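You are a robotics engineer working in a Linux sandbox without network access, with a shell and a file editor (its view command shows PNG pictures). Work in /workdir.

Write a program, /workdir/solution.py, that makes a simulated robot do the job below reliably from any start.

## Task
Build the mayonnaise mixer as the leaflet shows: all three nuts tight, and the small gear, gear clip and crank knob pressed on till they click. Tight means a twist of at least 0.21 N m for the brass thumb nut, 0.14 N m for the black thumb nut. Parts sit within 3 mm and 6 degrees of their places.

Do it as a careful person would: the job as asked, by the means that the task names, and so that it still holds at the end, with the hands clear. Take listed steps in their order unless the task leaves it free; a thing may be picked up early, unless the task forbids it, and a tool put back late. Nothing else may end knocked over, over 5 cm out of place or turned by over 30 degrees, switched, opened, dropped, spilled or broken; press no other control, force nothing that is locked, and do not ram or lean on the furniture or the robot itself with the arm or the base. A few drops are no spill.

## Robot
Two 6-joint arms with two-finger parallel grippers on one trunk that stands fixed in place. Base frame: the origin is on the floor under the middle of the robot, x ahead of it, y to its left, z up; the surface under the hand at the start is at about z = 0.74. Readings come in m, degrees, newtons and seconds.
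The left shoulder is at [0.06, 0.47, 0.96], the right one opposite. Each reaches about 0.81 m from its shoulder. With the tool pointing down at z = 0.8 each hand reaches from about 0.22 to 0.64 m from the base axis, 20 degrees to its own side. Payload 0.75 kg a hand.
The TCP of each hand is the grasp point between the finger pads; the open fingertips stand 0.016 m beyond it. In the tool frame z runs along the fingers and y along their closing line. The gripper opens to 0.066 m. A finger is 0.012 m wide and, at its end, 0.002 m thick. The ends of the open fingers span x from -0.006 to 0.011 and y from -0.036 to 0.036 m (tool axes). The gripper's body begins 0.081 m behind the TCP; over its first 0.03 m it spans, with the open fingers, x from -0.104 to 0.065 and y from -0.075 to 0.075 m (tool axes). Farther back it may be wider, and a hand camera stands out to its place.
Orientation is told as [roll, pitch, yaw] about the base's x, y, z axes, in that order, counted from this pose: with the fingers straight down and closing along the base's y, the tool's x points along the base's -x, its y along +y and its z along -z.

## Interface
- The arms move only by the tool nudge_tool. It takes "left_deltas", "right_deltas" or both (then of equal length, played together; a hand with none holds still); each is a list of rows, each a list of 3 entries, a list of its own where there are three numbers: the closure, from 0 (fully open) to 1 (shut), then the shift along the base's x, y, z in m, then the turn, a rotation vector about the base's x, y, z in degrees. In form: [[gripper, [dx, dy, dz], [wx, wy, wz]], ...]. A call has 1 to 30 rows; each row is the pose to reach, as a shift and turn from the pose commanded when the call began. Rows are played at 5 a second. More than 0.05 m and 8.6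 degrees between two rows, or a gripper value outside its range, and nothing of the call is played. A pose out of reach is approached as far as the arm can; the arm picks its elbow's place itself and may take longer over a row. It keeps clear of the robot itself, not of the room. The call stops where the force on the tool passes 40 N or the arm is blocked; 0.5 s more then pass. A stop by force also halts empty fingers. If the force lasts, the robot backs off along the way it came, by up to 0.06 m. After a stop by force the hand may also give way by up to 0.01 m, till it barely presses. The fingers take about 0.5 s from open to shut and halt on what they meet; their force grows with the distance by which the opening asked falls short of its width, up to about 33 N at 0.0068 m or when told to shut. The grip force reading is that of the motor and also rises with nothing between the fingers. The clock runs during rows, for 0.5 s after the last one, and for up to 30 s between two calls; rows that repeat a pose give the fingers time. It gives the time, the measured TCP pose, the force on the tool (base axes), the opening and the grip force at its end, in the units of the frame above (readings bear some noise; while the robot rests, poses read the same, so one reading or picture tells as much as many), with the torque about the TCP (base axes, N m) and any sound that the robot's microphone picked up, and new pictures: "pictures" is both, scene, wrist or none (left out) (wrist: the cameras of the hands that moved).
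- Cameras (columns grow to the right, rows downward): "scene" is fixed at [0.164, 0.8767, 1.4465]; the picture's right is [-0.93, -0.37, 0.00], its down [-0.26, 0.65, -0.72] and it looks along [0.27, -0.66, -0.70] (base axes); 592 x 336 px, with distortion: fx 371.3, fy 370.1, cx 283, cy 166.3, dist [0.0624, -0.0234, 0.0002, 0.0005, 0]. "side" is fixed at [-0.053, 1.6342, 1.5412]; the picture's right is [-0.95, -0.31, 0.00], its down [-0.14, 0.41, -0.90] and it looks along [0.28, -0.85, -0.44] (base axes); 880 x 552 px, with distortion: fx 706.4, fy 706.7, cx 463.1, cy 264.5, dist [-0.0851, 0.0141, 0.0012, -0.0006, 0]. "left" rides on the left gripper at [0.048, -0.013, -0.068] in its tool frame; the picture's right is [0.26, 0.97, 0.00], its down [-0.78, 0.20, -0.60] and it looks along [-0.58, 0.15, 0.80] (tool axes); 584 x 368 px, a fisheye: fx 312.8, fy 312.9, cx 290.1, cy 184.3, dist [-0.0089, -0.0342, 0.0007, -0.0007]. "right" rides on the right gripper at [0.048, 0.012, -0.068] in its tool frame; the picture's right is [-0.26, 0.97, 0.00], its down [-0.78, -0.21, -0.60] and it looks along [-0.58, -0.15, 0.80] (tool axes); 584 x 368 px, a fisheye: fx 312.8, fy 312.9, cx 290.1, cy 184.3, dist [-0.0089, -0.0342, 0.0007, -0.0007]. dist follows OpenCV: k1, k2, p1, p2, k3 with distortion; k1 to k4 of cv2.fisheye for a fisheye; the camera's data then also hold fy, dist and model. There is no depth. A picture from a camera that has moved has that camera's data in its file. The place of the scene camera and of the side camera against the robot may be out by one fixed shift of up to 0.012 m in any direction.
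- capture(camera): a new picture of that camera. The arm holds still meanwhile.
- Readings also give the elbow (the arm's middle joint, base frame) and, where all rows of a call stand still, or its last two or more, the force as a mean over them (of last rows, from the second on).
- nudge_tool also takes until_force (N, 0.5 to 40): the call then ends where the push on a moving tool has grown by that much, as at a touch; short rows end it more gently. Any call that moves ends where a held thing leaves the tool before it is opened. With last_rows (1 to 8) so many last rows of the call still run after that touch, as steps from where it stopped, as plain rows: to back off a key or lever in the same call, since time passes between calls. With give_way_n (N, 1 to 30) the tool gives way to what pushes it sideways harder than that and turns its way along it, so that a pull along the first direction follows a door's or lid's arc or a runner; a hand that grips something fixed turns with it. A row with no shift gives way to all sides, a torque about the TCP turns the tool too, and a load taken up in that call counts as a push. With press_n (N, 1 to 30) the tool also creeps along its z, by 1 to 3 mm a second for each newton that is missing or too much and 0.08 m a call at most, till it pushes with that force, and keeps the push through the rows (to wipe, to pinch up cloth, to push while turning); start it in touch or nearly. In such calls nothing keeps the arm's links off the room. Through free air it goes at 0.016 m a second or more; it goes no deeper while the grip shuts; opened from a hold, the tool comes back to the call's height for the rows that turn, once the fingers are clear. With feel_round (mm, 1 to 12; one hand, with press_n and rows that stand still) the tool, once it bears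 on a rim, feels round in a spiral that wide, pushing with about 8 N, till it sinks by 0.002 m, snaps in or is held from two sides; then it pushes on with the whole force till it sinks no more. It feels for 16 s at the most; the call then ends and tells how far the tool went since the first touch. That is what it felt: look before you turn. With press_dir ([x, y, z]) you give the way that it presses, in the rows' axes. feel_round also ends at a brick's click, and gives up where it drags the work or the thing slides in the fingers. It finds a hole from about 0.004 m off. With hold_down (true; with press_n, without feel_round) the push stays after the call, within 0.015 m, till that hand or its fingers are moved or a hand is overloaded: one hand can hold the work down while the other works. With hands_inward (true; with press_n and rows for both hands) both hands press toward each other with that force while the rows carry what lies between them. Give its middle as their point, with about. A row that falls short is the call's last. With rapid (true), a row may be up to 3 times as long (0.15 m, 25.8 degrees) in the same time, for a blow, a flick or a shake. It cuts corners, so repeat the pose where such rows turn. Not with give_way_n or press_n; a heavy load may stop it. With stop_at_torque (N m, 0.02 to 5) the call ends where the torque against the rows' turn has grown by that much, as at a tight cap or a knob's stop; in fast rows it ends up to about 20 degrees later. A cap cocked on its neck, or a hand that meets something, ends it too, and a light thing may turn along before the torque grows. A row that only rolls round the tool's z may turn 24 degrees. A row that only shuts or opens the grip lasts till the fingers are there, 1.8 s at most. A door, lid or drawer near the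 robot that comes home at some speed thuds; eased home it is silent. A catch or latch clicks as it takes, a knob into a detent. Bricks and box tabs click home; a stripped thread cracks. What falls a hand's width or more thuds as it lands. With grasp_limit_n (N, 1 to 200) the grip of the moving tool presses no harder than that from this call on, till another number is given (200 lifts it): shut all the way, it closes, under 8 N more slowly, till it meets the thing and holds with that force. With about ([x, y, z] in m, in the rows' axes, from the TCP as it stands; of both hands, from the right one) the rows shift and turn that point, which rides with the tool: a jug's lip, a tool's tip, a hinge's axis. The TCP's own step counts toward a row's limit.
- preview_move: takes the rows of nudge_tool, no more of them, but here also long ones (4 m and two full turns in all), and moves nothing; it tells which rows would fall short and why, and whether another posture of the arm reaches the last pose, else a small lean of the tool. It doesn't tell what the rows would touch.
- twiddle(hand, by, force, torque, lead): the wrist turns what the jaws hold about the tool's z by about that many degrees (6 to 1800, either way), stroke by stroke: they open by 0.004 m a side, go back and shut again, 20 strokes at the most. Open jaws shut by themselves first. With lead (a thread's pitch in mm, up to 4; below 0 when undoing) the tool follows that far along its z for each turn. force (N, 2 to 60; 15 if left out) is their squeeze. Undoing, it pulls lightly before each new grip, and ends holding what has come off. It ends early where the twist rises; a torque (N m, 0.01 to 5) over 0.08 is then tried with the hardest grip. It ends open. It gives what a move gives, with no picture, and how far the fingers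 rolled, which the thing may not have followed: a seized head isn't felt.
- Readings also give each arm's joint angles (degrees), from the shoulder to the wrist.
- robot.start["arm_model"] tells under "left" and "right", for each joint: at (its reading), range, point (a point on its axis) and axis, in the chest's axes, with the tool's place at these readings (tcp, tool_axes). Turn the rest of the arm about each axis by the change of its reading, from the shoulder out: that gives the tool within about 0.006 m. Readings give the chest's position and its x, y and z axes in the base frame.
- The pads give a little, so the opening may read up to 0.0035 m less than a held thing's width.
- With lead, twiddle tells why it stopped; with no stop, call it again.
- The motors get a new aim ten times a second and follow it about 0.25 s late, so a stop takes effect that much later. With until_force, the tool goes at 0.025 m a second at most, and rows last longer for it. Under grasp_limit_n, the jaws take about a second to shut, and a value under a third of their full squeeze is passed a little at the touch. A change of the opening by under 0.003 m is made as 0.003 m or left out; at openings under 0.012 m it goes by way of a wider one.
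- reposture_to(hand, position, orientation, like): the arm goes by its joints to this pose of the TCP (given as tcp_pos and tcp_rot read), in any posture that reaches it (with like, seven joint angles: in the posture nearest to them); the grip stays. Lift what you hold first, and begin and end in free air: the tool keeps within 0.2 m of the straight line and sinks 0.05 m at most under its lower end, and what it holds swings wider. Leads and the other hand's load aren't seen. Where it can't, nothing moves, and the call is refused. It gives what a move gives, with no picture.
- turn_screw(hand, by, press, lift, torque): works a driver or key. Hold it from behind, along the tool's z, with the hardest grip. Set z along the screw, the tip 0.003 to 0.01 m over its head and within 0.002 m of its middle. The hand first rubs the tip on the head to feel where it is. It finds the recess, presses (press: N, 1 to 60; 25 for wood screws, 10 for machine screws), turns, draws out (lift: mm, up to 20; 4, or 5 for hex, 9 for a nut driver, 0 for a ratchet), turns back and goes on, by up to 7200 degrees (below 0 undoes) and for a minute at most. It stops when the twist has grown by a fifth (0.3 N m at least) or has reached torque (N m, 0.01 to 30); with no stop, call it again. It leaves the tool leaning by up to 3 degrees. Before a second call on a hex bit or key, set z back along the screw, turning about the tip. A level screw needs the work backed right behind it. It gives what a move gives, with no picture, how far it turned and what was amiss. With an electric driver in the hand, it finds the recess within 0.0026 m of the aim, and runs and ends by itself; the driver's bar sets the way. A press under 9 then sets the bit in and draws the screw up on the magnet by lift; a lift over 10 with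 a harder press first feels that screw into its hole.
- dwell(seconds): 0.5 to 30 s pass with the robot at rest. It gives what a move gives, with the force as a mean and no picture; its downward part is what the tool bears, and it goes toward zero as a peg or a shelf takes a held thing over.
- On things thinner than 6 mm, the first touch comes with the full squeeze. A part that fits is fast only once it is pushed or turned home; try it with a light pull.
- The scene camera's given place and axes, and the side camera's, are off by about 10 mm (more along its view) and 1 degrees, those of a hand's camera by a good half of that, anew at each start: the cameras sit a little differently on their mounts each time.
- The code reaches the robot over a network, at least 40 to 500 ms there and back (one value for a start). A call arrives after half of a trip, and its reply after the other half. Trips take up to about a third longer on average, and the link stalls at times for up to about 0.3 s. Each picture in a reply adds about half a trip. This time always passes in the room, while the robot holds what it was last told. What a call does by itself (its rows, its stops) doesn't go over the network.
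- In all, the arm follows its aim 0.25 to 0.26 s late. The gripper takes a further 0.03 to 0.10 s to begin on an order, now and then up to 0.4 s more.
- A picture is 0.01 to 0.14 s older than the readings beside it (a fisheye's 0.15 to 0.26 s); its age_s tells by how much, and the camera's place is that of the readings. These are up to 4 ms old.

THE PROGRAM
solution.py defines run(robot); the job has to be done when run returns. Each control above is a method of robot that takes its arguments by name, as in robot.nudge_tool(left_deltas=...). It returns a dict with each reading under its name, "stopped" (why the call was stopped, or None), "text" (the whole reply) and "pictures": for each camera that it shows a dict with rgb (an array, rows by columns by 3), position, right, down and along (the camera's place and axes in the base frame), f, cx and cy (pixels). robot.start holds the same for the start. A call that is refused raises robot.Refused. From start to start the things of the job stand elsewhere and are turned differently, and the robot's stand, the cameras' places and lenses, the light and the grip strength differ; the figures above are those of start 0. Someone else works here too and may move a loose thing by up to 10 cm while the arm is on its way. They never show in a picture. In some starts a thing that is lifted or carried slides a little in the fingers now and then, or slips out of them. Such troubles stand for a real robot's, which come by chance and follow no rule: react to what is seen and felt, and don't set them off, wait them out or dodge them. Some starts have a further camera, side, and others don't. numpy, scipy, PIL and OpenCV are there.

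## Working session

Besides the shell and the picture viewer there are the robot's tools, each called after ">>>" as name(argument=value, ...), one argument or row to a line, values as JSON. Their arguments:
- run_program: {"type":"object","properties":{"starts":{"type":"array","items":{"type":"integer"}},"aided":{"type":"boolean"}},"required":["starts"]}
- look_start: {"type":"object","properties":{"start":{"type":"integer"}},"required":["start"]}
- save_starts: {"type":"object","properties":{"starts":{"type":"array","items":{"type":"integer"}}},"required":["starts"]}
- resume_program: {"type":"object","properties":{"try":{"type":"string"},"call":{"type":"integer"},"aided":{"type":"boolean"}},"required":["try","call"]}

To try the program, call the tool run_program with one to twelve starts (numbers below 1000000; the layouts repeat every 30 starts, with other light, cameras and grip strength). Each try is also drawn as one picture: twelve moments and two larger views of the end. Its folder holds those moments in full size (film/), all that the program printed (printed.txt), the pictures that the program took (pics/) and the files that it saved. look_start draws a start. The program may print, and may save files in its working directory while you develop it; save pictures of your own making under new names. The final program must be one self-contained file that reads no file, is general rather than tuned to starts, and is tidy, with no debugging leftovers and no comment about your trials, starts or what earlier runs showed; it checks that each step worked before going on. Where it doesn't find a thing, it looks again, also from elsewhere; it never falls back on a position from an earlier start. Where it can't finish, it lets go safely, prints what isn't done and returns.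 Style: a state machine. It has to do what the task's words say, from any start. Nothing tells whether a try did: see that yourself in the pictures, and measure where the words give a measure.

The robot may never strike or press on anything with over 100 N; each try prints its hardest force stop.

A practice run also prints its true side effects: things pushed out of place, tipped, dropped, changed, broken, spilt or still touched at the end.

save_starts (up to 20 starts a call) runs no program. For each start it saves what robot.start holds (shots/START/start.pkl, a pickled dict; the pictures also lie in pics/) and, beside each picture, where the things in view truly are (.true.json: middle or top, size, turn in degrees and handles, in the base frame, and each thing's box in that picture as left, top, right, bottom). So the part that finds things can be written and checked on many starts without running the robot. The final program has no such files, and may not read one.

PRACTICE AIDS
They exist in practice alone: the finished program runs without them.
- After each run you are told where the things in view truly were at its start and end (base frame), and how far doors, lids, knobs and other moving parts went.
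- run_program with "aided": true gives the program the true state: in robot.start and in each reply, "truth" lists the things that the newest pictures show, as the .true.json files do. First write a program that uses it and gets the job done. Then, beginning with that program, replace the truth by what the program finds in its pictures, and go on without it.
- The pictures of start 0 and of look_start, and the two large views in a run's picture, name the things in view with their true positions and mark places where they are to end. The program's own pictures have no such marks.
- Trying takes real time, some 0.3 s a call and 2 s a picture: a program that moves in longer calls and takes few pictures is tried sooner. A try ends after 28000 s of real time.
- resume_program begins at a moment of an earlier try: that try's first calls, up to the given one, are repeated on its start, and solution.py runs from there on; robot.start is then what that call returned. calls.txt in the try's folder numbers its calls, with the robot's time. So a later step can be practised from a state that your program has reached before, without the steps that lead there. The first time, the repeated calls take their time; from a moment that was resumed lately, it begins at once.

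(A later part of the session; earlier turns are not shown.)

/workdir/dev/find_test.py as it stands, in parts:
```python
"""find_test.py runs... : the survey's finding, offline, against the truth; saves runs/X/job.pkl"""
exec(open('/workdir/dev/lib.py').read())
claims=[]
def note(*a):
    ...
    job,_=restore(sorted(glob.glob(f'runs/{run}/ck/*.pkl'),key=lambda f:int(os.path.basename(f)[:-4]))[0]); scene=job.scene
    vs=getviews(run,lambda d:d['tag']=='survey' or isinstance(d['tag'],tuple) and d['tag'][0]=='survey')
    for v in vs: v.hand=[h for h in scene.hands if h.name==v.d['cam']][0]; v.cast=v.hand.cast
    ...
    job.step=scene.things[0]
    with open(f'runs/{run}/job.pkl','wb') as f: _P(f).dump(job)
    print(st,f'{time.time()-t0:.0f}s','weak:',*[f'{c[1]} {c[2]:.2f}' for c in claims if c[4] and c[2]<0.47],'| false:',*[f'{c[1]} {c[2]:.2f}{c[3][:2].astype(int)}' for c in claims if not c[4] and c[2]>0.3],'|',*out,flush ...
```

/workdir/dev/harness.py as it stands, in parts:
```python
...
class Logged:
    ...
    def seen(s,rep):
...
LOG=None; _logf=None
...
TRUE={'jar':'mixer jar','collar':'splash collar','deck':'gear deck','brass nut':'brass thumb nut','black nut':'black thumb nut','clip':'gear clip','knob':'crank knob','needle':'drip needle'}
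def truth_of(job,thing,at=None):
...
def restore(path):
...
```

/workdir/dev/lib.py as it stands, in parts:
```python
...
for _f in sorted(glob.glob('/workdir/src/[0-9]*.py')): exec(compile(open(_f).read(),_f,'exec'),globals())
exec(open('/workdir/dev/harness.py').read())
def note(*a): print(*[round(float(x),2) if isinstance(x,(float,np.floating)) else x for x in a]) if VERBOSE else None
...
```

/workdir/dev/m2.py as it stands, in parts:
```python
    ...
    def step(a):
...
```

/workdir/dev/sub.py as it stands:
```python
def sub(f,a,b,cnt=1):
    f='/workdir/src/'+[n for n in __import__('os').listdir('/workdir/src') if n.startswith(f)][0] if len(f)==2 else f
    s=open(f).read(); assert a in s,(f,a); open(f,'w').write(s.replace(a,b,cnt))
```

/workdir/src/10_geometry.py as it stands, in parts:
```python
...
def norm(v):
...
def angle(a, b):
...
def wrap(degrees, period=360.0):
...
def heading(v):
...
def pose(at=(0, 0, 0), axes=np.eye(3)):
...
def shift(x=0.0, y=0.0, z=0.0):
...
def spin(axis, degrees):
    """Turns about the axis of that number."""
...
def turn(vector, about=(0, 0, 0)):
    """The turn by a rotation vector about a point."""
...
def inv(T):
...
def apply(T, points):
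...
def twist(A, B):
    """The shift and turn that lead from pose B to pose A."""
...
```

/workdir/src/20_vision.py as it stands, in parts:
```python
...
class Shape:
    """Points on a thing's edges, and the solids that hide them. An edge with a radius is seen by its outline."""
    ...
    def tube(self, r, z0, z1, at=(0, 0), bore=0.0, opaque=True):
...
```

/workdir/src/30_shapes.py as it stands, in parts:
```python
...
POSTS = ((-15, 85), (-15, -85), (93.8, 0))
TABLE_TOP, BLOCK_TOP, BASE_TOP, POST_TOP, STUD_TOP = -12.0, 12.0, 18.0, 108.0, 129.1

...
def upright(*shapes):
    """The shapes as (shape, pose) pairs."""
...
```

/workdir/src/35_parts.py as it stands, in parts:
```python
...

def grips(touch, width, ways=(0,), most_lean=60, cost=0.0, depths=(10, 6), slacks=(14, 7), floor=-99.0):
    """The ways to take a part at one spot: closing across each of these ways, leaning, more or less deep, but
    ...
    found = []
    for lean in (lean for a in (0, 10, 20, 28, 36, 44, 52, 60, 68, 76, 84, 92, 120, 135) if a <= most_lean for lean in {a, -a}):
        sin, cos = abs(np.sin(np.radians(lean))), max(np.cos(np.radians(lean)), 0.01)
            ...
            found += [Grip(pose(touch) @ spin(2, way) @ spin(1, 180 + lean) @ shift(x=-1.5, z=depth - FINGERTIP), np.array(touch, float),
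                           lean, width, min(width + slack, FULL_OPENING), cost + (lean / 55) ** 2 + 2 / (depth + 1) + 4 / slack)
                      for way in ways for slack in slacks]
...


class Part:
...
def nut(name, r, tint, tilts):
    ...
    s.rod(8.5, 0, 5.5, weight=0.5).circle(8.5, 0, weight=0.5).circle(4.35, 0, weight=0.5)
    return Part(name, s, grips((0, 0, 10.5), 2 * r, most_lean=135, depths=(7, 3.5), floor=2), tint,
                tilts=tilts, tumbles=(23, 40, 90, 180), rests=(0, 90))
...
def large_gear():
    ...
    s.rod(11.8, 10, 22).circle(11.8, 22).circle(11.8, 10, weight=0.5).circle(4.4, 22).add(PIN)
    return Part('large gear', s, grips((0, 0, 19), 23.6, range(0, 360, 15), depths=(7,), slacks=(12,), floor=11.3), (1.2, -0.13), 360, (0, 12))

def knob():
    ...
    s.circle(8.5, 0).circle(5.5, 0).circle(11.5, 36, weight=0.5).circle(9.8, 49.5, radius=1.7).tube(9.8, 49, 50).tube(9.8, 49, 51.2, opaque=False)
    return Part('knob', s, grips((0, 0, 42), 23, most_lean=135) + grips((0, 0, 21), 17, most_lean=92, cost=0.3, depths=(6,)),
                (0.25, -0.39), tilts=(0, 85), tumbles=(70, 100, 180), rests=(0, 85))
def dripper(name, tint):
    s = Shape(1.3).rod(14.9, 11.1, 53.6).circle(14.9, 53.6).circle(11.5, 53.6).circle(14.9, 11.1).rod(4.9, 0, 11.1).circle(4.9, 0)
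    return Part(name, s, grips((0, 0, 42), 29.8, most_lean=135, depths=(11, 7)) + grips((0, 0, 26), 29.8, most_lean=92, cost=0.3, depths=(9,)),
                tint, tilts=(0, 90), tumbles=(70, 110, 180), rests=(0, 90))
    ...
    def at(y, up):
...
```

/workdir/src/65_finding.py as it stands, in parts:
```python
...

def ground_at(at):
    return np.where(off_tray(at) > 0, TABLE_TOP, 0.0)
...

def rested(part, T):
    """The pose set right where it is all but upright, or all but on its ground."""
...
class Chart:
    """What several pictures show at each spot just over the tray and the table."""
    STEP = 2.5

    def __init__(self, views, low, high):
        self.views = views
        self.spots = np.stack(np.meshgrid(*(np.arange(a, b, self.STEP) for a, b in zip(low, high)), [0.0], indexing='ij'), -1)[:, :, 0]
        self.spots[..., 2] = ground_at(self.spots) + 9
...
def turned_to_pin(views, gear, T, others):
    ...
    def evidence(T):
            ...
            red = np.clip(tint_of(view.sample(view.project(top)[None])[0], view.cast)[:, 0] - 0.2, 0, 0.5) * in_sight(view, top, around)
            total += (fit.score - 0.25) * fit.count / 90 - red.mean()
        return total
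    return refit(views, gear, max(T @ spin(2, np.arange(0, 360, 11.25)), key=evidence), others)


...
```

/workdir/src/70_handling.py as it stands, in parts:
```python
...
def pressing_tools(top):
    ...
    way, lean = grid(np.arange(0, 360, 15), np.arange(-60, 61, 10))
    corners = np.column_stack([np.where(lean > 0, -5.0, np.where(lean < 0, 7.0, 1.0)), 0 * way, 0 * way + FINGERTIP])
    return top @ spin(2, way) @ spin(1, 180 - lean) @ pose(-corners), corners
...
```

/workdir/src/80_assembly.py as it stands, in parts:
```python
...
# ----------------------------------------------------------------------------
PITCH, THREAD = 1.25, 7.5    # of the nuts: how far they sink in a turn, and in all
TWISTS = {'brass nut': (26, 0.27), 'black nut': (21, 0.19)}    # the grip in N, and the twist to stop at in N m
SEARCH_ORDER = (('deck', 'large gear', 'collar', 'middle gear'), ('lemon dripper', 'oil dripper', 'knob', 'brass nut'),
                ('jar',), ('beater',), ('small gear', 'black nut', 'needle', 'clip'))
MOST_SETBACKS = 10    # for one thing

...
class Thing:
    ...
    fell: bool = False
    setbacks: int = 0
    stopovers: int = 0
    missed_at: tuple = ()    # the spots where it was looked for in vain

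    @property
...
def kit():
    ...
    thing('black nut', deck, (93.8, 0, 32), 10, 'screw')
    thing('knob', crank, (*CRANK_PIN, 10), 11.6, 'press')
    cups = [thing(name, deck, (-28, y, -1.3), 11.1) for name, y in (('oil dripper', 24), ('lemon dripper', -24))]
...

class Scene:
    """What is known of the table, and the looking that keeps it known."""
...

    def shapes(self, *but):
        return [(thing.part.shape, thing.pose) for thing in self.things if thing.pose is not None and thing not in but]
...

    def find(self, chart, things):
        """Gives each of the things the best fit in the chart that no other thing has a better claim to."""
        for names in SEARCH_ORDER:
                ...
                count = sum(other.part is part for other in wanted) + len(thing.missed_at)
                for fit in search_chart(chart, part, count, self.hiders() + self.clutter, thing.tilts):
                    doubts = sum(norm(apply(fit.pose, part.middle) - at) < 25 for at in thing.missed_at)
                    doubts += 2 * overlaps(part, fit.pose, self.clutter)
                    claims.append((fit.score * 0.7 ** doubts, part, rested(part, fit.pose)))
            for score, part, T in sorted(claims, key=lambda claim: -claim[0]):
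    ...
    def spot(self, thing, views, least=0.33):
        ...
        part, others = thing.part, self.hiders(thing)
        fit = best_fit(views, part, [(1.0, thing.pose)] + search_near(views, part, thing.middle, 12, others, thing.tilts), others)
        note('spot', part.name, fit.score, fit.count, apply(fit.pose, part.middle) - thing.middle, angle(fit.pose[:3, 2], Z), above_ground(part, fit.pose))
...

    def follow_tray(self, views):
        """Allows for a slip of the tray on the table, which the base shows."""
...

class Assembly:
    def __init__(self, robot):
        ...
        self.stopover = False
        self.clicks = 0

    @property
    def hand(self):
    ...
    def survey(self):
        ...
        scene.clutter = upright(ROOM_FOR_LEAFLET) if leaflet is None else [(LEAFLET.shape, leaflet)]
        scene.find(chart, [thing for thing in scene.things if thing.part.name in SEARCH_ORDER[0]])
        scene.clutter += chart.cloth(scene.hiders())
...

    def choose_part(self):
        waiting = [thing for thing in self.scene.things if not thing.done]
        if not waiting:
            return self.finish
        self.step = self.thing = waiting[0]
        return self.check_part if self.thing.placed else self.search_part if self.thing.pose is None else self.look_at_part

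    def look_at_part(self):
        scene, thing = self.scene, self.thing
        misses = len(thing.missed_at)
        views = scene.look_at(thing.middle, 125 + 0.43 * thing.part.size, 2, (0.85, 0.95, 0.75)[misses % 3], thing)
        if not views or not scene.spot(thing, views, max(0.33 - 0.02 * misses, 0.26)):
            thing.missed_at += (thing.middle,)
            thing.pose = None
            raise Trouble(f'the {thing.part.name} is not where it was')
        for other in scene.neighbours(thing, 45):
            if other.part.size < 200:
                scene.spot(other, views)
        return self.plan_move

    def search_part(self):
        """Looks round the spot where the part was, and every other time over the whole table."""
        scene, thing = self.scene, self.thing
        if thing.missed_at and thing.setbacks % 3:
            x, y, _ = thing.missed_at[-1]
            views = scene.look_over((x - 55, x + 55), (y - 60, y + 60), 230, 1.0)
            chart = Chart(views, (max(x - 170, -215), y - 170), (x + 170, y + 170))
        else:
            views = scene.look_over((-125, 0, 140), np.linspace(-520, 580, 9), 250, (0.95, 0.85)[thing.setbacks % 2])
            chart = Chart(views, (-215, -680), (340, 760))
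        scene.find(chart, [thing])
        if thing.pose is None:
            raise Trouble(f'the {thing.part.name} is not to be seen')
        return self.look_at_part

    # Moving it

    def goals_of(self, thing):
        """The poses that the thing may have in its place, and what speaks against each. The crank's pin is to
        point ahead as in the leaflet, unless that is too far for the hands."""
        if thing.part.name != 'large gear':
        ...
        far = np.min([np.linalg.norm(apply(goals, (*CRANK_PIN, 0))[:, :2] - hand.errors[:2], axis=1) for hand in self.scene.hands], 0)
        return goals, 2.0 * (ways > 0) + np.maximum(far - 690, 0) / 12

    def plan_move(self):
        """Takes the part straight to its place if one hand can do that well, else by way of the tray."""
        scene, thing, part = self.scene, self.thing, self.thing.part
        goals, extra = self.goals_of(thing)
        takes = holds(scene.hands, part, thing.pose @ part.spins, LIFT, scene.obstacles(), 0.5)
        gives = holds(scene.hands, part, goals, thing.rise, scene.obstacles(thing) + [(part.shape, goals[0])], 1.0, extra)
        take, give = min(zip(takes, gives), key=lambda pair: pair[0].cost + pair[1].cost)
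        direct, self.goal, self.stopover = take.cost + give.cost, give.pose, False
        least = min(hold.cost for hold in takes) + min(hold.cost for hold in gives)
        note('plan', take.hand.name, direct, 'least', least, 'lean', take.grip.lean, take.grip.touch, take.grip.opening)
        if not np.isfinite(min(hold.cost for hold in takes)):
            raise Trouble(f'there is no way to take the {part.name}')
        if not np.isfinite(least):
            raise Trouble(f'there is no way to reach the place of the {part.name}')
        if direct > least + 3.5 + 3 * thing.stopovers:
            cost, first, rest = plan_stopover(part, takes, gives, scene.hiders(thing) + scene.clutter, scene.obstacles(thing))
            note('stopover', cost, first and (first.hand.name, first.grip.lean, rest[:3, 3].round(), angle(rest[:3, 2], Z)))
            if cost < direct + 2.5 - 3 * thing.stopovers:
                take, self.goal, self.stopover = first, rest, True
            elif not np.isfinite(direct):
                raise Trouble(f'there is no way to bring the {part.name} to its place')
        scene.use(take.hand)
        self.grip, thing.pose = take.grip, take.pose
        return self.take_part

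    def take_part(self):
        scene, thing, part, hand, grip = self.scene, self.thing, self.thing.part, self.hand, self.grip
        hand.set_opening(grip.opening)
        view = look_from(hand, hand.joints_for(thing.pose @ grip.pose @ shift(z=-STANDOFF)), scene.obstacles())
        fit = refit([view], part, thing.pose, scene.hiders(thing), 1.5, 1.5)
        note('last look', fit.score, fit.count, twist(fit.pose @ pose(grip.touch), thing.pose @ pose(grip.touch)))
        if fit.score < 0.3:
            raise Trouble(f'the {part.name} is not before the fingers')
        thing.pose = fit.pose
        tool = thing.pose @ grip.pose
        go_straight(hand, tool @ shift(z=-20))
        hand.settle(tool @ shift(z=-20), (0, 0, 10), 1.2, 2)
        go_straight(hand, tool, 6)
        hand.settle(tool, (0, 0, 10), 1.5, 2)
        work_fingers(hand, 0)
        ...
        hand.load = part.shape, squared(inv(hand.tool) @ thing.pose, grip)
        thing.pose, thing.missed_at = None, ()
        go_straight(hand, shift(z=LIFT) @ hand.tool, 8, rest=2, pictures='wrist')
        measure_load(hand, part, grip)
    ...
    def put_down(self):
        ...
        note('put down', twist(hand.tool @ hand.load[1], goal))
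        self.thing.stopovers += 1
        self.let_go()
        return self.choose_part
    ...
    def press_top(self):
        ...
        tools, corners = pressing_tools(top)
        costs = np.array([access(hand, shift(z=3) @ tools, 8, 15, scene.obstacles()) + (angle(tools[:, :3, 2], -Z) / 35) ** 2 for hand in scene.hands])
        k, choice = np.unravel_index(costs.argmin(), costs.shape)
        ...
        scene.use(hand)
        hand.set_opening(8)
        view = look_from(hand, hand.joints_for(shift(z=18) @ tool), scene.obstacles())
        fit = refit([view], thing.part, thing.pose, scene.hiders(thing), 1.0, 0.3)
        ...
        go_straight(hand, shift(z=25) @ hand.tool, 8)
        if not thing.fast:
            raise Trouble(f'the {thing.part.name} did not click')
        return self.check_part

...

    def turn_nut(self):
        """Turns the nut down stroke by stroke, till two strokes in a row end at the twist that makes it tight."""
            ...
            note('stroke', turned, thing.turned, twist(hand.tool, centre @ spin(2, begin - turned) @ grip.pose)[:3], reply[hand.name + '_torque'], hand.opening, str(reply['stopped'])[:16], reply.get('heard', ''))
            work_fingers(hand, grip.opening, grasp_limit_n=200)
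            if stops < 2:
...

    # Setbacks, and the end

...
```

```bash
cd /workdir && rm -rf old/src_b && cp -r src old/src_b && cat > /tmp/e.py <<'EOF'
exec(open('/workdir/dev/sub.py').read())
def between(f,a,b,new):
    import glob
    p=glob.glob(f'/workdir/src/{f}_*.py')[0]; s=open(p).read(); i=s.index(a); j=s.index(b,i); open(p,'w').write(s[:i]+new+s[j:])
# shapes, grips
sub('30',"TABLE_TOP, BLOCK_TOP, BASE_TOP, POST_TOP, STUD_TOP = -12.0, 12.0, 18.0, 108.0, 129.1","TABLE_TOP, BLOCK_TOP, BASE_TOP, POST_TOP, DECK_TOP, STUD_TOP = -12.0, 12.0, 18.0, 108.0, 118.0, 129.1")
sub('35',"depths=(10, 6), slacks","depths=(10, 6, 3), slacks")
sub('35',"(0, 10, 20, 28, 36, 44, 52, 60, 68, 76, 84, 92, 120, 135)","(0, 10, *range(20, 141, 8))")
sub('35',"cost + (lean / 55) ** 2 + 2 / (depth + 1) + 4 / slack","cost + (lean / 55) ** 2 + 3 / (depth + 1) + 4 / slack")
s=open('/workdir/src/35_parts.py').read().replace('most_lean=135','most_lean=140').replace("depths=(11, 7))","depths=(11, 7, 3.5))").replace("most_lean=92, cost=0.3, depths=(6,))","most_lean=132, cost=0.3, depths=(6, 3))").replace("most_lean=92, cost=0.3, depths=(9,))","most_lean=124, cost=0.3, depths=(9,))")
open('/workdir/src/35_parts.py','w').write(s)
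# grounds
between('65','def ground_at','def rested','''def on_base(at):
    return (np.abs(at[..., 0] - 20) < 94) & (np.abs(at[..., 1]) < 104)


def ground_at(at, margin=0.0):
    """The height of the surface under a point."""
    return np.select([off_tray(at) > -margin, ~on_base(at), at[..., 2] < POST_TOP], [TABLE_TOP, 0.0, BASE_TOP], DECK_TOP)


def grounds(part, at):
    """The heights of the surfaces that the part may rest on about there. The deck has blocks under it."""
    return {float(ground_at(at + 20 * way)) for way in (X, Y, -X, -Y)} | ({BLOCK_TOP} if part.name == 'deck' else set())


def above_ground(part, T):
    """How far the part is above what is under it. On the mixer it may rest at any height."""
    skin = apply(T, part.shape.skin)
    if on_base(skin).any() and skin[:, 2].min() > BASE_TOP - 3:
        return 0.0
    height = (skin[:, 2] - np.minimum(ground_at(skin, 3.0), 0)).min()
    return min(height, height - BLOCK_TOP * (part.name == 'deck'), key=abs)


''')
sub('65','''    """What several pictures show at each spot just over the tray and the table."""''','''    """What several pictures show at each spot just over the surfaces that are under a level."""''')
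sub('65',"def __init__(self, views, low, high):","def __init__(self, views, low, high, level=0.0):")
sub('65',"for a, b in zip(low, high)), [0.0], indexing","for a, b in zip(low, high)), [level], indexing")
sub('65',"            total += (fit.score - 0.25) * fit.count / 90 - red.mean()\n        return total\n    return refit(views, gear, max(T @ spin(2, np.arange(0, 360, 11.25)), key=evidence), others)",
"            total += (fit.score - 0.25) * fit.count / 90 - red.mean()\n        return total\n    poses = T @ spin(2, np.arange(0, 360, 11.25))\n    return refit(views, gear, poses[np.argmax([evidence(pose) + 0.25 * (k == 0) for k, pose in enumerate(poses)])], others)")
sub('70',"np.where(lean > 0, -5.0, np.where(lean < 0, 7.0, 1.0))","4 + 5.5 * np.sign(lean)")
# assembly
between('80',"PITCH, THREAD","SEARCH_ORDER =","""PITCH, THREAD = 1.25, 7.5    # of the nuts: how far they sink in a turn, and in all
FREE_TURN = 2070    # the degrees that a nut turns before it comes near its seat
TIGHT = {'brass nut': 0.21, 'black nut': 0.14}    # N m
""")
sub('80',"MOST_SETBACKS = 10 ","MOST_SETBACKS = 14 ")
sub('80',"    stopovers: int = 0\n","    stopovers: int = 0\n    doubts: int = 0    # how often it was found wanting in its place\n")
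sub('80',"thing('knob', crank, (*CRANK_PIN, 10), 11.6, 'press')","thing('knob', crank, (*CRANK_PIN, 10), 12.5, 'press')")
sub('80',"    def shapes(self, *but):","""    def named(self, name):
        return next(thing for thing in self.things if thing.part.name == name)

    def shapes(self, *but):""")
sub('80',"                    doubts += 2 * overlaps(part, fit.pose, self.clutter)\n","                    doubts += 2 * overlaps(part, fit.pose, self.clutter) + 0.5 * (off_tray(apply(fit.pose, part.middle)) > 70)\n")
sub('80',"thing.middle, 12, others, thing.tilts)","thing.middle, 14, others, thing.tilts)")
between('80',"    def follow_tray","class Assembly",'''    def follow_mixer(self, views, thing):
        """Allows for a slip of the tray on the table. The deck shows it, and before the deck is on, the base."""
        deck = self.named('deck')
        shape, T = (deck.part.shape, deck.pose) if deck.done else (BASE, np.eye(4))
        others = [pair for pair in self.shapes() if pair[0] is not shape]
        fit = max((fit_shape(views, shape, T, [4, 4, 1.5, 0.2, 0.2, 1.5], reach, others) for reach in (8, 18)), key=lambda fit: fit.score)
        note('mixer', fit.score, fit.count, twist(fit.pose, T))
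        if fit.score > 0.5 and fit.count > 300 and thing is not deck:
            for view in views:
                view.pose = T @ inv(fit.pose) @ view.pose
            back = inv(shift(*fit.pose[:2, 3]) @ spin(2, heading(fit.pose[:3, 0]))) @ shift(*T[:2, 3]) @ spin(2, heading(T[:3, 0]))
            for hand in self.hands if np.linalg.norm(apply(back, BASE.skin) - BASE.skin, axis=1).max() > 1.8 else ():
                hand.errors[:4] = *apply(back, hand.errors[:3]), hand.errors[3] + heading(back[:3, 0])

    def follow_crank(self, views):
        """Sees where the crank's pin is, as the large gear is free to turn."""
        gear = self.named('large gear')
        others = self.hiders(gear)
        fit = turned_to_pin(views, gear.part, refit(views, gear.part, gear.pose, others).pose, others)
        note('crank', fit.score, heading(fit.pose[:3, 0]), heading(gear.pose[:3, 0]))
        if fit.score > 0.4:
            gear.pose = gear.pose @ spin(2, heading(fit.pose[:3, 0]) - heading(gear.pose[:3, 0]))

    def takes(self, thing, obstacles):
        return holds(self.hands, thing.part, thing.pose @ thing.part.spins, LIFT, obstacles, 0.5)

    def can_take(self, thing, obstacles):
        return min(hold.cost for hold in self.takes(thing, obstacles)) < 12


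''')
sub('80',"        self.clicks = 0\n","        self.clicks = 0\n        self.stroke, self.stops = (0, 0), 0    # on a nut: where it begins and its length; how many in a row the twist ended\n")
between('80',"    def choose_part","    def look_at_part",'''    def choose_part(self):
        """The next part is that of the next step. Before the deck goes on, what it would shut in is moved."""
        scene = self.scene
        waiting = [thing for thing in scene.things if not thing.done]
        if not waiting:
            return self.finish
        self.step = self.thing = step = waiting[0]
        if step.placed:
            return self.check_part
        if step.part.name == 'deck':
            for thing in waiting[1:]:
                if thing.pose is not None and not thing.stopovers and distances(thing.middle[None], upright(BASE), 90)[0] < 80:
                    if not scene.can_take(thing, upright(*SURFACES[:1], BASE) + [(step.part.shape, step.place)] + upright(SURFACES[1])):
                        return self.set_aside(thing)
        return self.search_part if step.pose is None else self.look_at_part

    def set_aside(self, thing):
        self.thing = thing
        thing.stopovers += 1
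        return self.look_at_part

''')
between('80',"    def search_part","    # Moving it",'''    def search_part(self):
        """Looks round the spot where the part was, and every other time over the whole table."""
        scene, thing = self.scene, self.thing
        thing.searches += 1
        if thing.missed_at and thing.searches % 2:
            x, y, _ = thing.missed_at[-1]
            views = scene.look_over((x - 55, x + 55), (y - 60, y + 60), 230, 1.0)
            low, high = (max(x - 170, -215), y - 170), (x + 170, y + 170)
        else:
            views = scene.look_over((-125, 0, 140), np.linspace(-520, 580, 9), 250, (0.95, 0.85, 0.75)[thing.searches % 3])
            low, high = (-215, -680), (340, 760)
        charts = [Chart(views, low, high)]
        if thing.fell and scene.named('deck').placed:
            charts.append(Chart(views, (-90, -120), (150, 120), DECK_TOP))
        scene.find(charts, [thing])
        if thing.pose is None:
            raise Trouble(f'the {thing.part.name} is not to be seen')
        return self.look_at_part

''')
sub('80',"    setbacks: int = 0\n","    setbacks: int = 0\n    searches: int = 0\n")
sub('80',"    def find(self, chart, things):\n        \"\"\"Gives each of the things the best fit in the chart that","    def find(self, charts, things):\n        \"\"\"Gives each of the things the best fit in the charts that")
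sub('80',"                for fit in search_chart(chart, part, count, self.hiders() + self.clutter, thing.tilts):","                for fit in (fit for chart in charts for fit in search_chart(chart, part, count, self.hiders() + self.clutter, thing.tilts)):")
s=open('/workdir/src/80_assembly.py').read().replace("scene.find(chart, [thing for","scene.find([chart], [thing for"); open('/workdir/src/80_assembly.py','w').write(s)
sub('80',"2.0 * (ways > 0) + np.maximum(far - 690, 0) / 12","7.0 * (ways > 0) + np.maximum(far - 735, 0) / 4")
between('80',"    def plan_move","    def take_part",'''    def plan_move(self):
        """Takes the part straight to its place if one hand can do that well, else by way of the tray."""
        scene, thing, part = self.scene, self.thing, self.thing.part
        takes = scene.takes(thing, scene.obstacles())
        if not np.isfinite(min(hold.cost for hold in takes)):
            return self.make_room
        obstacles, direct = scene.obstacles(thing), np.inf
        if thing is self.step:
            goals, extra = self.goals_of(thing)
            gives = holds(scene.hands, part, goals, thing.rise, obstacles + [(part.shape, goals[0])], 1.0, extra)
            take, give = min(zip(takes, gives), key=lambda pair: pair[0].cost + pair[1].cost)
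            direct, self.goal, self.stopover = take.cost + give.cost, give.pose, False
            note('plan', take.hand.name, direct, 'least', min(hold.cost for hold in takes), min(hold.cost for hold in gives), 'lean', take.grip.lean, take.grip.touch, take.grip.opening)
        else:
            gives = [Hold(grip.cost, hand, grip, None) for hand in scene.hands for grip in part.grips]
            obstacles += [(Shape().tube(90, 0, 160), shift(*at[:2])) for at in (np.zeros(3), self.step.middle)]
        if direct > min(hold.cost for hold in takes) + min(hold.cost for hold in gives) + 3.5 + 3 * thing.stopovers:
            cost, first, rest = plan_stopover(part, takes, gives, scene.hiders(thing) + scene.clutter, obstacles)
            note('stopover', cost, first and (first.hand.name, first.grip.lean, rest[:3, 3].round(), angle(rest[:3, 2], Z).round()))
            if cost < direct + 2.5 - 3 * thing.stopovers:
                take, self.goal, self.stopover, direct = first, rest, True, cost
        if not np.isfinite(direct):
            raise Trouble(f'there is no way to move the {part.name}')
        scene.use(take.hand)
        self.grip, thing.pose = take.grip, take.pose
        return self.take_part

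    def make_room(self):
        """Sets aside a neighbour that keeps the fingers from the part."""
        scene, thing = self.scene, self.thing
        near = [other for other in scene.neighbours(thing, 110) if other is not self.step and other.stopovers < 3]
        for group in [[other] for other in near] + [near[:2], near]:
            if group and scene.can_take(thing, scene.obstacles(*group)):
                for other in group:
                    if scene.can_take(other, scene.obstacles()):
                        return self.set_aside(other)
        raise Trouble(f'there is no way to take the {thing.part.name}')

''')
sub('80',"        thing.pose, thing.missed_at = None, ()\n","        thing.pose, thing.missed_at, thing.searches = None, (), 0\n")
sub('80',"access(hand, shift(z=3) @ tools, 8, 15,","access(hand, shift(z=3) @ tools, 3, 15,")
sub('80',"        hand.set_opening(8)\n","        hand.set_opening(3)\n")
sub('80',"""        if not thing.fast:
            raise Trouble(f'the {thing.part.name} did not click')
""","""        if not thing.fast:
            self.doubt('did not click', thing.pose)
""")
between('80',"    def turn_nut","    # Setbacks, and the end",'''    def reach_for_nut(self):
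        """Brings the fingers round the nut in the way that gives the longest stroke."""
        scene, thing, part = self.scene, self.thing, self.thing.part
        obstacles, centre = scene.obstacles(thing), thing.pose
        hand, grip, (begin, length) = max(
            ((hand, grip, longest_stroke(hand, centre, grip.pose, grip.opening, obstacles))
             for hand in scene.hands for grip in part.grips if grip.opening > grip.width + 10 and abs(grip.lean) < 80),
            key=lambda way: way[2][1] - 60 * way[1].cost + 20 * (way[0] is self.hand))
        note('strokes', hand.name, grip.lean, length)
        if length < 20:
            raise Trouble(f'there is no room to turn the {part.name}')
        scene.use(hand)
        hand.set_opening(grip.opening)
        view = look_from(hand, hand.joints_for(centre @ spin(2, begin) @ grip.pose @ shift(z=-STANDOFF)), scene.obstacles())
        fit = refit([view], part, centre, scene.hiders(thing), 1.0, 0.5)
        note('nut', fit.score, twist(fit.pose, centre))
        self.goal = pose((*fit.pose[:2, 3], thread_height(thing)), centre[:3, :3])
        self.grip, self.stroke, self.stops = grip, (begin, length), 0
        go_straight(hand, self.goal @ spin(2, begin) @ grip.pose, 6)
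        return self.turn_nut

    def turn_nut(self):
        """Makes one stroke. The nut is tight once the twist has ended two in a row, the second at once. Near the seat
        the strokes are slow, since the hand swings back by what it overruns a stop, and the last motion is forward."""
        thing, hand, grip, centre, (begin, length) = self.thing, self.hand, self.grip, self.goal, self.stroke
        hand.settle(centre @ spin(2, begin) @ grip.pose, (0, 0, 10), 1.2, 2)
        work_fingers(hand, 0)
        if not holding(hand, grip):
            raise Trouble(f'the fingers missed the {thing.part.name}')
        slow = self.stops or thing.turned > FREE_TURN - 10
        stroke = min(length, 35 if slow else FREE_TURN - thing.turned)
        torque = TIGHT[thing.part.name] * (1.17 if thing.turned < FREE_TURN + 300 else 1.03) if slow else 0.16
        reply = sweep(hand, centre, grip.pose, begin, begin - stroke, PITCH * stroke / 360, 2.0 if slow else 7.8, touching=True, stop_at_torque=torque)
        turned = wrap(begin - stroke / 2 - heading((inv(centre) @ hand.tool @ inv(grip.pose))[:3, 0])) + stroke / 2
        self.stops = self.stops + (1 if slow else 0.5) if 'torque' in (reply['stopped'] or '') else 0
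        thing.fast = self.stops >= 2 and turned < 15
        thing.turned += turned
        centre[2, 3] = thing.pose[2, 3] = thread_height(thing)
        note('stroke', turned, thing.turned, twist(hand.tool, centre @ spin(2, begin - turned) @ grip.pose)[:3], reply[hand.name + '_torque'][2], hand.squeeze, str(reply['stopped'])[:16], reply.get('heard', ''), yaw_of(thing))
        if thing.fast:
            sweep(hand, centre, grip.pose, begin - turned, begin - turned - 6, pace=2.0, touching=True)
            note('last bit', hand.reply[hand.name + '_torque'][2], hand.reply.get('heard', ''), yaw_of(thing))
        work_fingers(hand, grip.opening)
        if thing.fast:
            back_off(hand)
            return self.check_part
        if thing.turned > FREE_TURN + 500 + 60 * thing.setbacks:
            raise Trouble(f'the {thing.part.name} does not get tight')
        sweep(hand, centre, grip.pose, begin - turned, begin, pace=16, rapid=True)
        return self.turn_nut

    # Checking it

    def check_part(self):
        """Sees that the part is in its place; a click has told that already. One that isn't fast is made fast."""
        scene, thing, part = self.scene, self.thing, self.thing.part
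        views = scene.look_at(thing.middle, 150 + 0.3 * part.size, 2, (0.8, 0.9, 0.7)[thing.setbacks % 3], thing)
        scene.follow_mixer(views, thing)
        if scene.named('large gear').placed and not scene.named('knob').done:
            scene.follow_crank(views)
        fit = refit(views, part, thing.pose, scene.hiders(thing), 2.5, 3)
        off, tilt = fit.pose[:3, 3] - thing.place[:3, 3], angle(fit.pose[:3, 2], Z)
        note('CHECK', part.name, fit.score, fit.count, off, tilt, truth_of(self, thing))
        if thing.fast and thing.joint == 'press':
            off[:] = 0
        elif fit.score < 0.3 or norm(off[:2]) > 4.5 or tilt > 6 or off[2] > 3 + THREAD * (thing.joint == 'screw'):
            self.doubt('is not in its place', fit.pose if fit.score > 0.3 else None)
        thing.done = thing.fast = thing.fast and off[2] < 3
        off *= (part.name != 'deck', part.name != 'deck', not thing.fast)
        thing.pose = pose(thing.place[:3, 3] + off) @ spin(2, heading(fit.pose[:3, 0]) * (part.name != 'deck'))
        return self.choose_part if thing.done else self.reach_for_nut if thing.joint == 'screw' else self.press_top

    def doubt(self, fault, seen):
        """A part that is found wanting twice is taken anew from where it is seen."""
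        thing = self.thing
        thing.doubts += 1
        if thing.doubts % 2 == 0:
            thing.missed_at, thing.fell = (thing.middle,), True
            thing.pose, thing.placed, thing.fast = seen, False, False
        raise Trouble(f'the {thing.part.name} {fault}')

''')
sub('80',"class Scene:","""def thread_height(nut):
    return nut.place[2, 3] + max(THREAD - PITCH * nut.turned / 360, 0)


class Scene:""")
sub('80',"upright(*SURFACES[:1], BASE) + [(step.part.shape, step.place)] + upright(SURFACES[1])","upright(*SURFACES, BASE) + [(step.part.shape, step.place)]")
sub('80',"""        self.thing.stopovers += 1
        self.let_go()""","""        self.thing.stopovers += self.thing is self.step
        self.let_go()""")
s=open('/workdir/src/80_assembly.py').read().replace(", grasp_limit_n=200",""); open('/workdir/src/80_assembly.py','w').write(s)
open('/workdir/dev/harness.py','a').write('''def yaw_of(thing):
    return [t['yaw'] for t in LOG.truth.get(TRUE.get(thing.part.name,thing.part.name),[])]
''')
EOF
python3 /tmp/e.py && export OMP_NUM_THREADS=1 OPENBLAS_NUM_THREADS=1 && cat > dev/plan_test.py <<'EOF'
"""plan_test.py runs... : plans every step offline from runs/X/job.pkl (survey poses, set on the ground)"""
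exec(open('/workdir/dev/lib.py').read())
VERBOSE=False
Scene.use=lambda s,h: setattr(s,'hand',h)
for run in sys.argv[1:]:
    job=restore(f'runs/{run}/job.pkl'); scene=job.scene; out=[]; t0=time.time(); worst=0
    for th in scene.things:
        th.stopovers=th.searches=th.doubts=0
        if th.pose is None: out.append('MISSING '+th.part.name); th.pose=th.place; th.placed=th.done=True
        elif above_ground(th.part,th.pose)<0: th.pose=shift(z=-above_ground(th.part,th.pose))@th.pose
    state=job.choose_part; s=''
    for k in range(200):
        t1=time.time(); name=state.__name__; th=job.thing
        if name=='finish': break
        try:
            if name=='look_at_part': state=job.plan_move
            elif name=='take_part':
                s+=f' {th.part.name.replace(" ","")[:6]}:{scene.hand.name[0]}{job.grip.lean}'; th.pose=job.goal; state=job.choose_part
                if job.stopover: th.stopovers+=th is job.step; s+=f'>({angle(th.pose[:3,2],Z):.0f})'+'!'*(th is not job.step)
                else: th.placed=th.done=True; s+=f'@{heading(th.pose[:3,0]):.0f}'*(th.part.name=='large gear')
            else: state=state()
        except Trouble as e:
            s+=f' FAIL({e} {th.middle.astype(int)} {angle(th.pose[:3,2],Z):.0f})'; state=job.choose_part
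            if th is job.step: th.pose=th.place; th.placed=th.done=True
        worst=max(worst,time.time()-t1)
    print(run[-2:],f'{time.time()-t0:.0f}s/{worst:.0f}s',*out,s,flush=True)
EOF
sed -i "s/d\['tag'\]=='survey' or/d['tag']=='survey' or/" dev/find_test.py
(python3 dev/find_test.py 021_start49 021_start52 021_start53 > /tmp/f1.txt 2>&1 &); python3 dev/find_test.py 021_start55 021_start56 021_start57; sleep 5; cat /tmp/f1.txt; python3 dev/plan_test.py 019_start36 019_start37 020_start3{8,9} 020_start4{0..8} 021_start{49,52,53,55,56,57} | sed 's/ jar:.*deck:/ deck:/' 
```

```text
55 44s weak: beater 0.37 | false: beater 0.31[ 268 -294] small gear 0.42[ 218 -286] |
56 37s weak: | false: clip 0.53[-184  361] | knob off 9 tilt 0/0
57 35s weak: | false: | knob off 12 tilt 0/1
49 40s weak: beater 0.21 | false: black nut 0.30[-150 -416] | beater off 89 tilt 6/0
52 40s weak: needle 0.45 | false: small gear 0.32[ 240 -259] |
53 40s weak: | false: needle 0.46[131 -62] |
36 5s/1s  deck:r-10 brassn:r-20 brassn:r-20 smallg:r-10 middle:r-28 clip:r20 largeg:r-28@0 blackn:r-28 knob:r-36 oildri:l-36 lemond:l-44 needle:l-60 needle:l60
37 4s/1s  deck:r36 brassn:l-28 brassn:r-20 smallg:r-36 middle:r-36 clip:l-36 largeg:r-52@0 blackn:l-44 knob:l-68>(85) knob:l-52 oildri:l-28 lemond:l36 needle:l-36 needle:l68
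38 4s/1s  deck:r28 brassn:r-44 brassn:r20 smallg:r-36 middle:r-44 clip:l-20 largeg:l-36@0 blackn:l-36 knob:l-44 oildri:l-52 lemond:l-20 needle:l60 needle:l-52
39 6s/1s  deck:r0 brassn:r-10 brassn:r0 smallg:r-10 middle:r-20 clip:r10 largeg:r-20@0 blackn:r-20 knob:r-28 oildri:l52 lemond:l0>(0) lemond:r-10 FAIL(there is no way to take the needle [-140  267    7] 84) needle:r52
40 5s/1s  deck:r0 brassn:r-20 brassn:r0 smallg:r-10 middle:r-20 clip:r-20 largeg:r28@0 blackn:r-28 knob:r68 oildri:l-36 lemond:l-44 needle:l-44 needle:l-44
41 5s/1s  deck:r-20 brassn:r-36 brassn:r-10 smallg:r-28 middle:r-28 clip:l-28 largeg:r44@0 blackn:r-44 knob:r60 oildri:l-20 lemond:l-28 needle:l100>(83) needle:l-36 needle:l-52
42 4s/1s  deck:r-20 brassn:r-36 brassn:r-10 smallg:r-28 middle:r36 clip:r-28 largeg:r-44@0 blackn:r-44 knob:l-124>(85) knob:r44 oildri:l-36 lemond:l-52 needle:l-44 needle:l-44
43 3s/0s  deck:r-20 brassn:l-36 brassn:r-10 smallg:r-20 middle:r-36 clip:r-28 largeg:r44@0 blackn:r-44 knob:r-52 oildri:l-36 lemond:l-44 needle:l-60 needle:l84
44 5s/1s  deck:r-20 brassn:r44 brassn:r-28 smallg:r-28 middle:r-36 clip:l-28 largeg:r0>(0) largeg:r-52@0 blackn:l-44 knob:l92>(85) knob:l-52 oildri:l-20 lemond:l28 needle:l-76 needle:l36
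45 4s/1s  deck:r0 brassn:r-28 brassn:r-20 smallg:r-10 middle:r-36 clip:r-20 largeg:r36@0 blackn:r-28 knob:r-36 oildri:l-28 lemond:l36 needle:l-68 needle:l-44
46 4s/1s MISSING needle  deck:r-10 brassn:r36 brassn:r0 smallg:r-20 middle:r-28 clip:l-28 largeg:r-36@0 blackn:r-28 knob:l-44 oildri:l-10 lemond:l52 FAIL(there is no way to take the needle [-144  268    8] 84)
47 4s/1s  deck:r-20 brassn:r-36 brassn:r-10 smallg:r-28 middle:r-28 clip:l-28 largeg:r44@0 blackn:l-44 knob:l-52 oildri:l-20 lemond:l28 needle:l-60 needle:l-68
48 4s/1s  deck:r28 brassn:r-44 brassn:r-20 smallg:r-28 middle:r-36 clip:l-36 largeg:r-52@0 blackn:l-52 knob:l-52 oildri:l-28 lemond:l36 needle:l-36 needle:l-60
49 4s/1s  deck:r0 brassn:r-28 brassn:r0 smallg:r-20 middle:r-20 clip:r-28 largeg:r36@0 blackn:r-28 knob:r92 oildri:l-28 lemond:l84 needle:l36 needle:l-52
52 6s/1s  deck:r0 brassn:r84 brassn:r-20 smallg:r-10 middle:r-10 clip:r-10 largeg:r-20@0 blackn:r-20 knob:r84>(85) knob:r36 oildri:l44 lemond:r-36 needle:l-44 needle:l-68
53 4s/1s  deck:r0 brassn:r20 brassn:r-10 smallg:r-28 middle:r-10 clip:r-10 largeg:r28@0 blackn:r-28 knob:r-36 oildri:l44 lemond:r-36 needle:l52 FAIL(there is no way to take the needle [-76 333   8] 84)
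55 4s/1s  deck:r-10 brassn:r36 brassn:r0 smallg:r-36 middle:r-28 clip:r-28 largeg:r44@0 blackn:r-36 knob:r-44 oildri:l-20 lemond:l36 FAIL(there is no way to take the needle [-100  410   -4] 85) needle:l52
56 4s/1s  deck:r0 brassn:r-20 brassn:r0 smallg:r-20 middle:r-20 clip:r20 largeg:r-28@0 blackn:r-28 knob:r-36 oildri:l-36 lemond:l-44 needle:l-44 FAIL(there is no way to take the needle [-184  362   -3] 100)
57 5s/1s  deck:r0 brassn:r28 brassn:r-20 smallg:r-10 middle:r-10 clip:r-20 largeg:r36@0 blackn:r-20 knob:r-28 oildri:l20 lemond:l-44 FAIL(there is no way to move the needle [-186  426   -3] 178) needle:l-60
```

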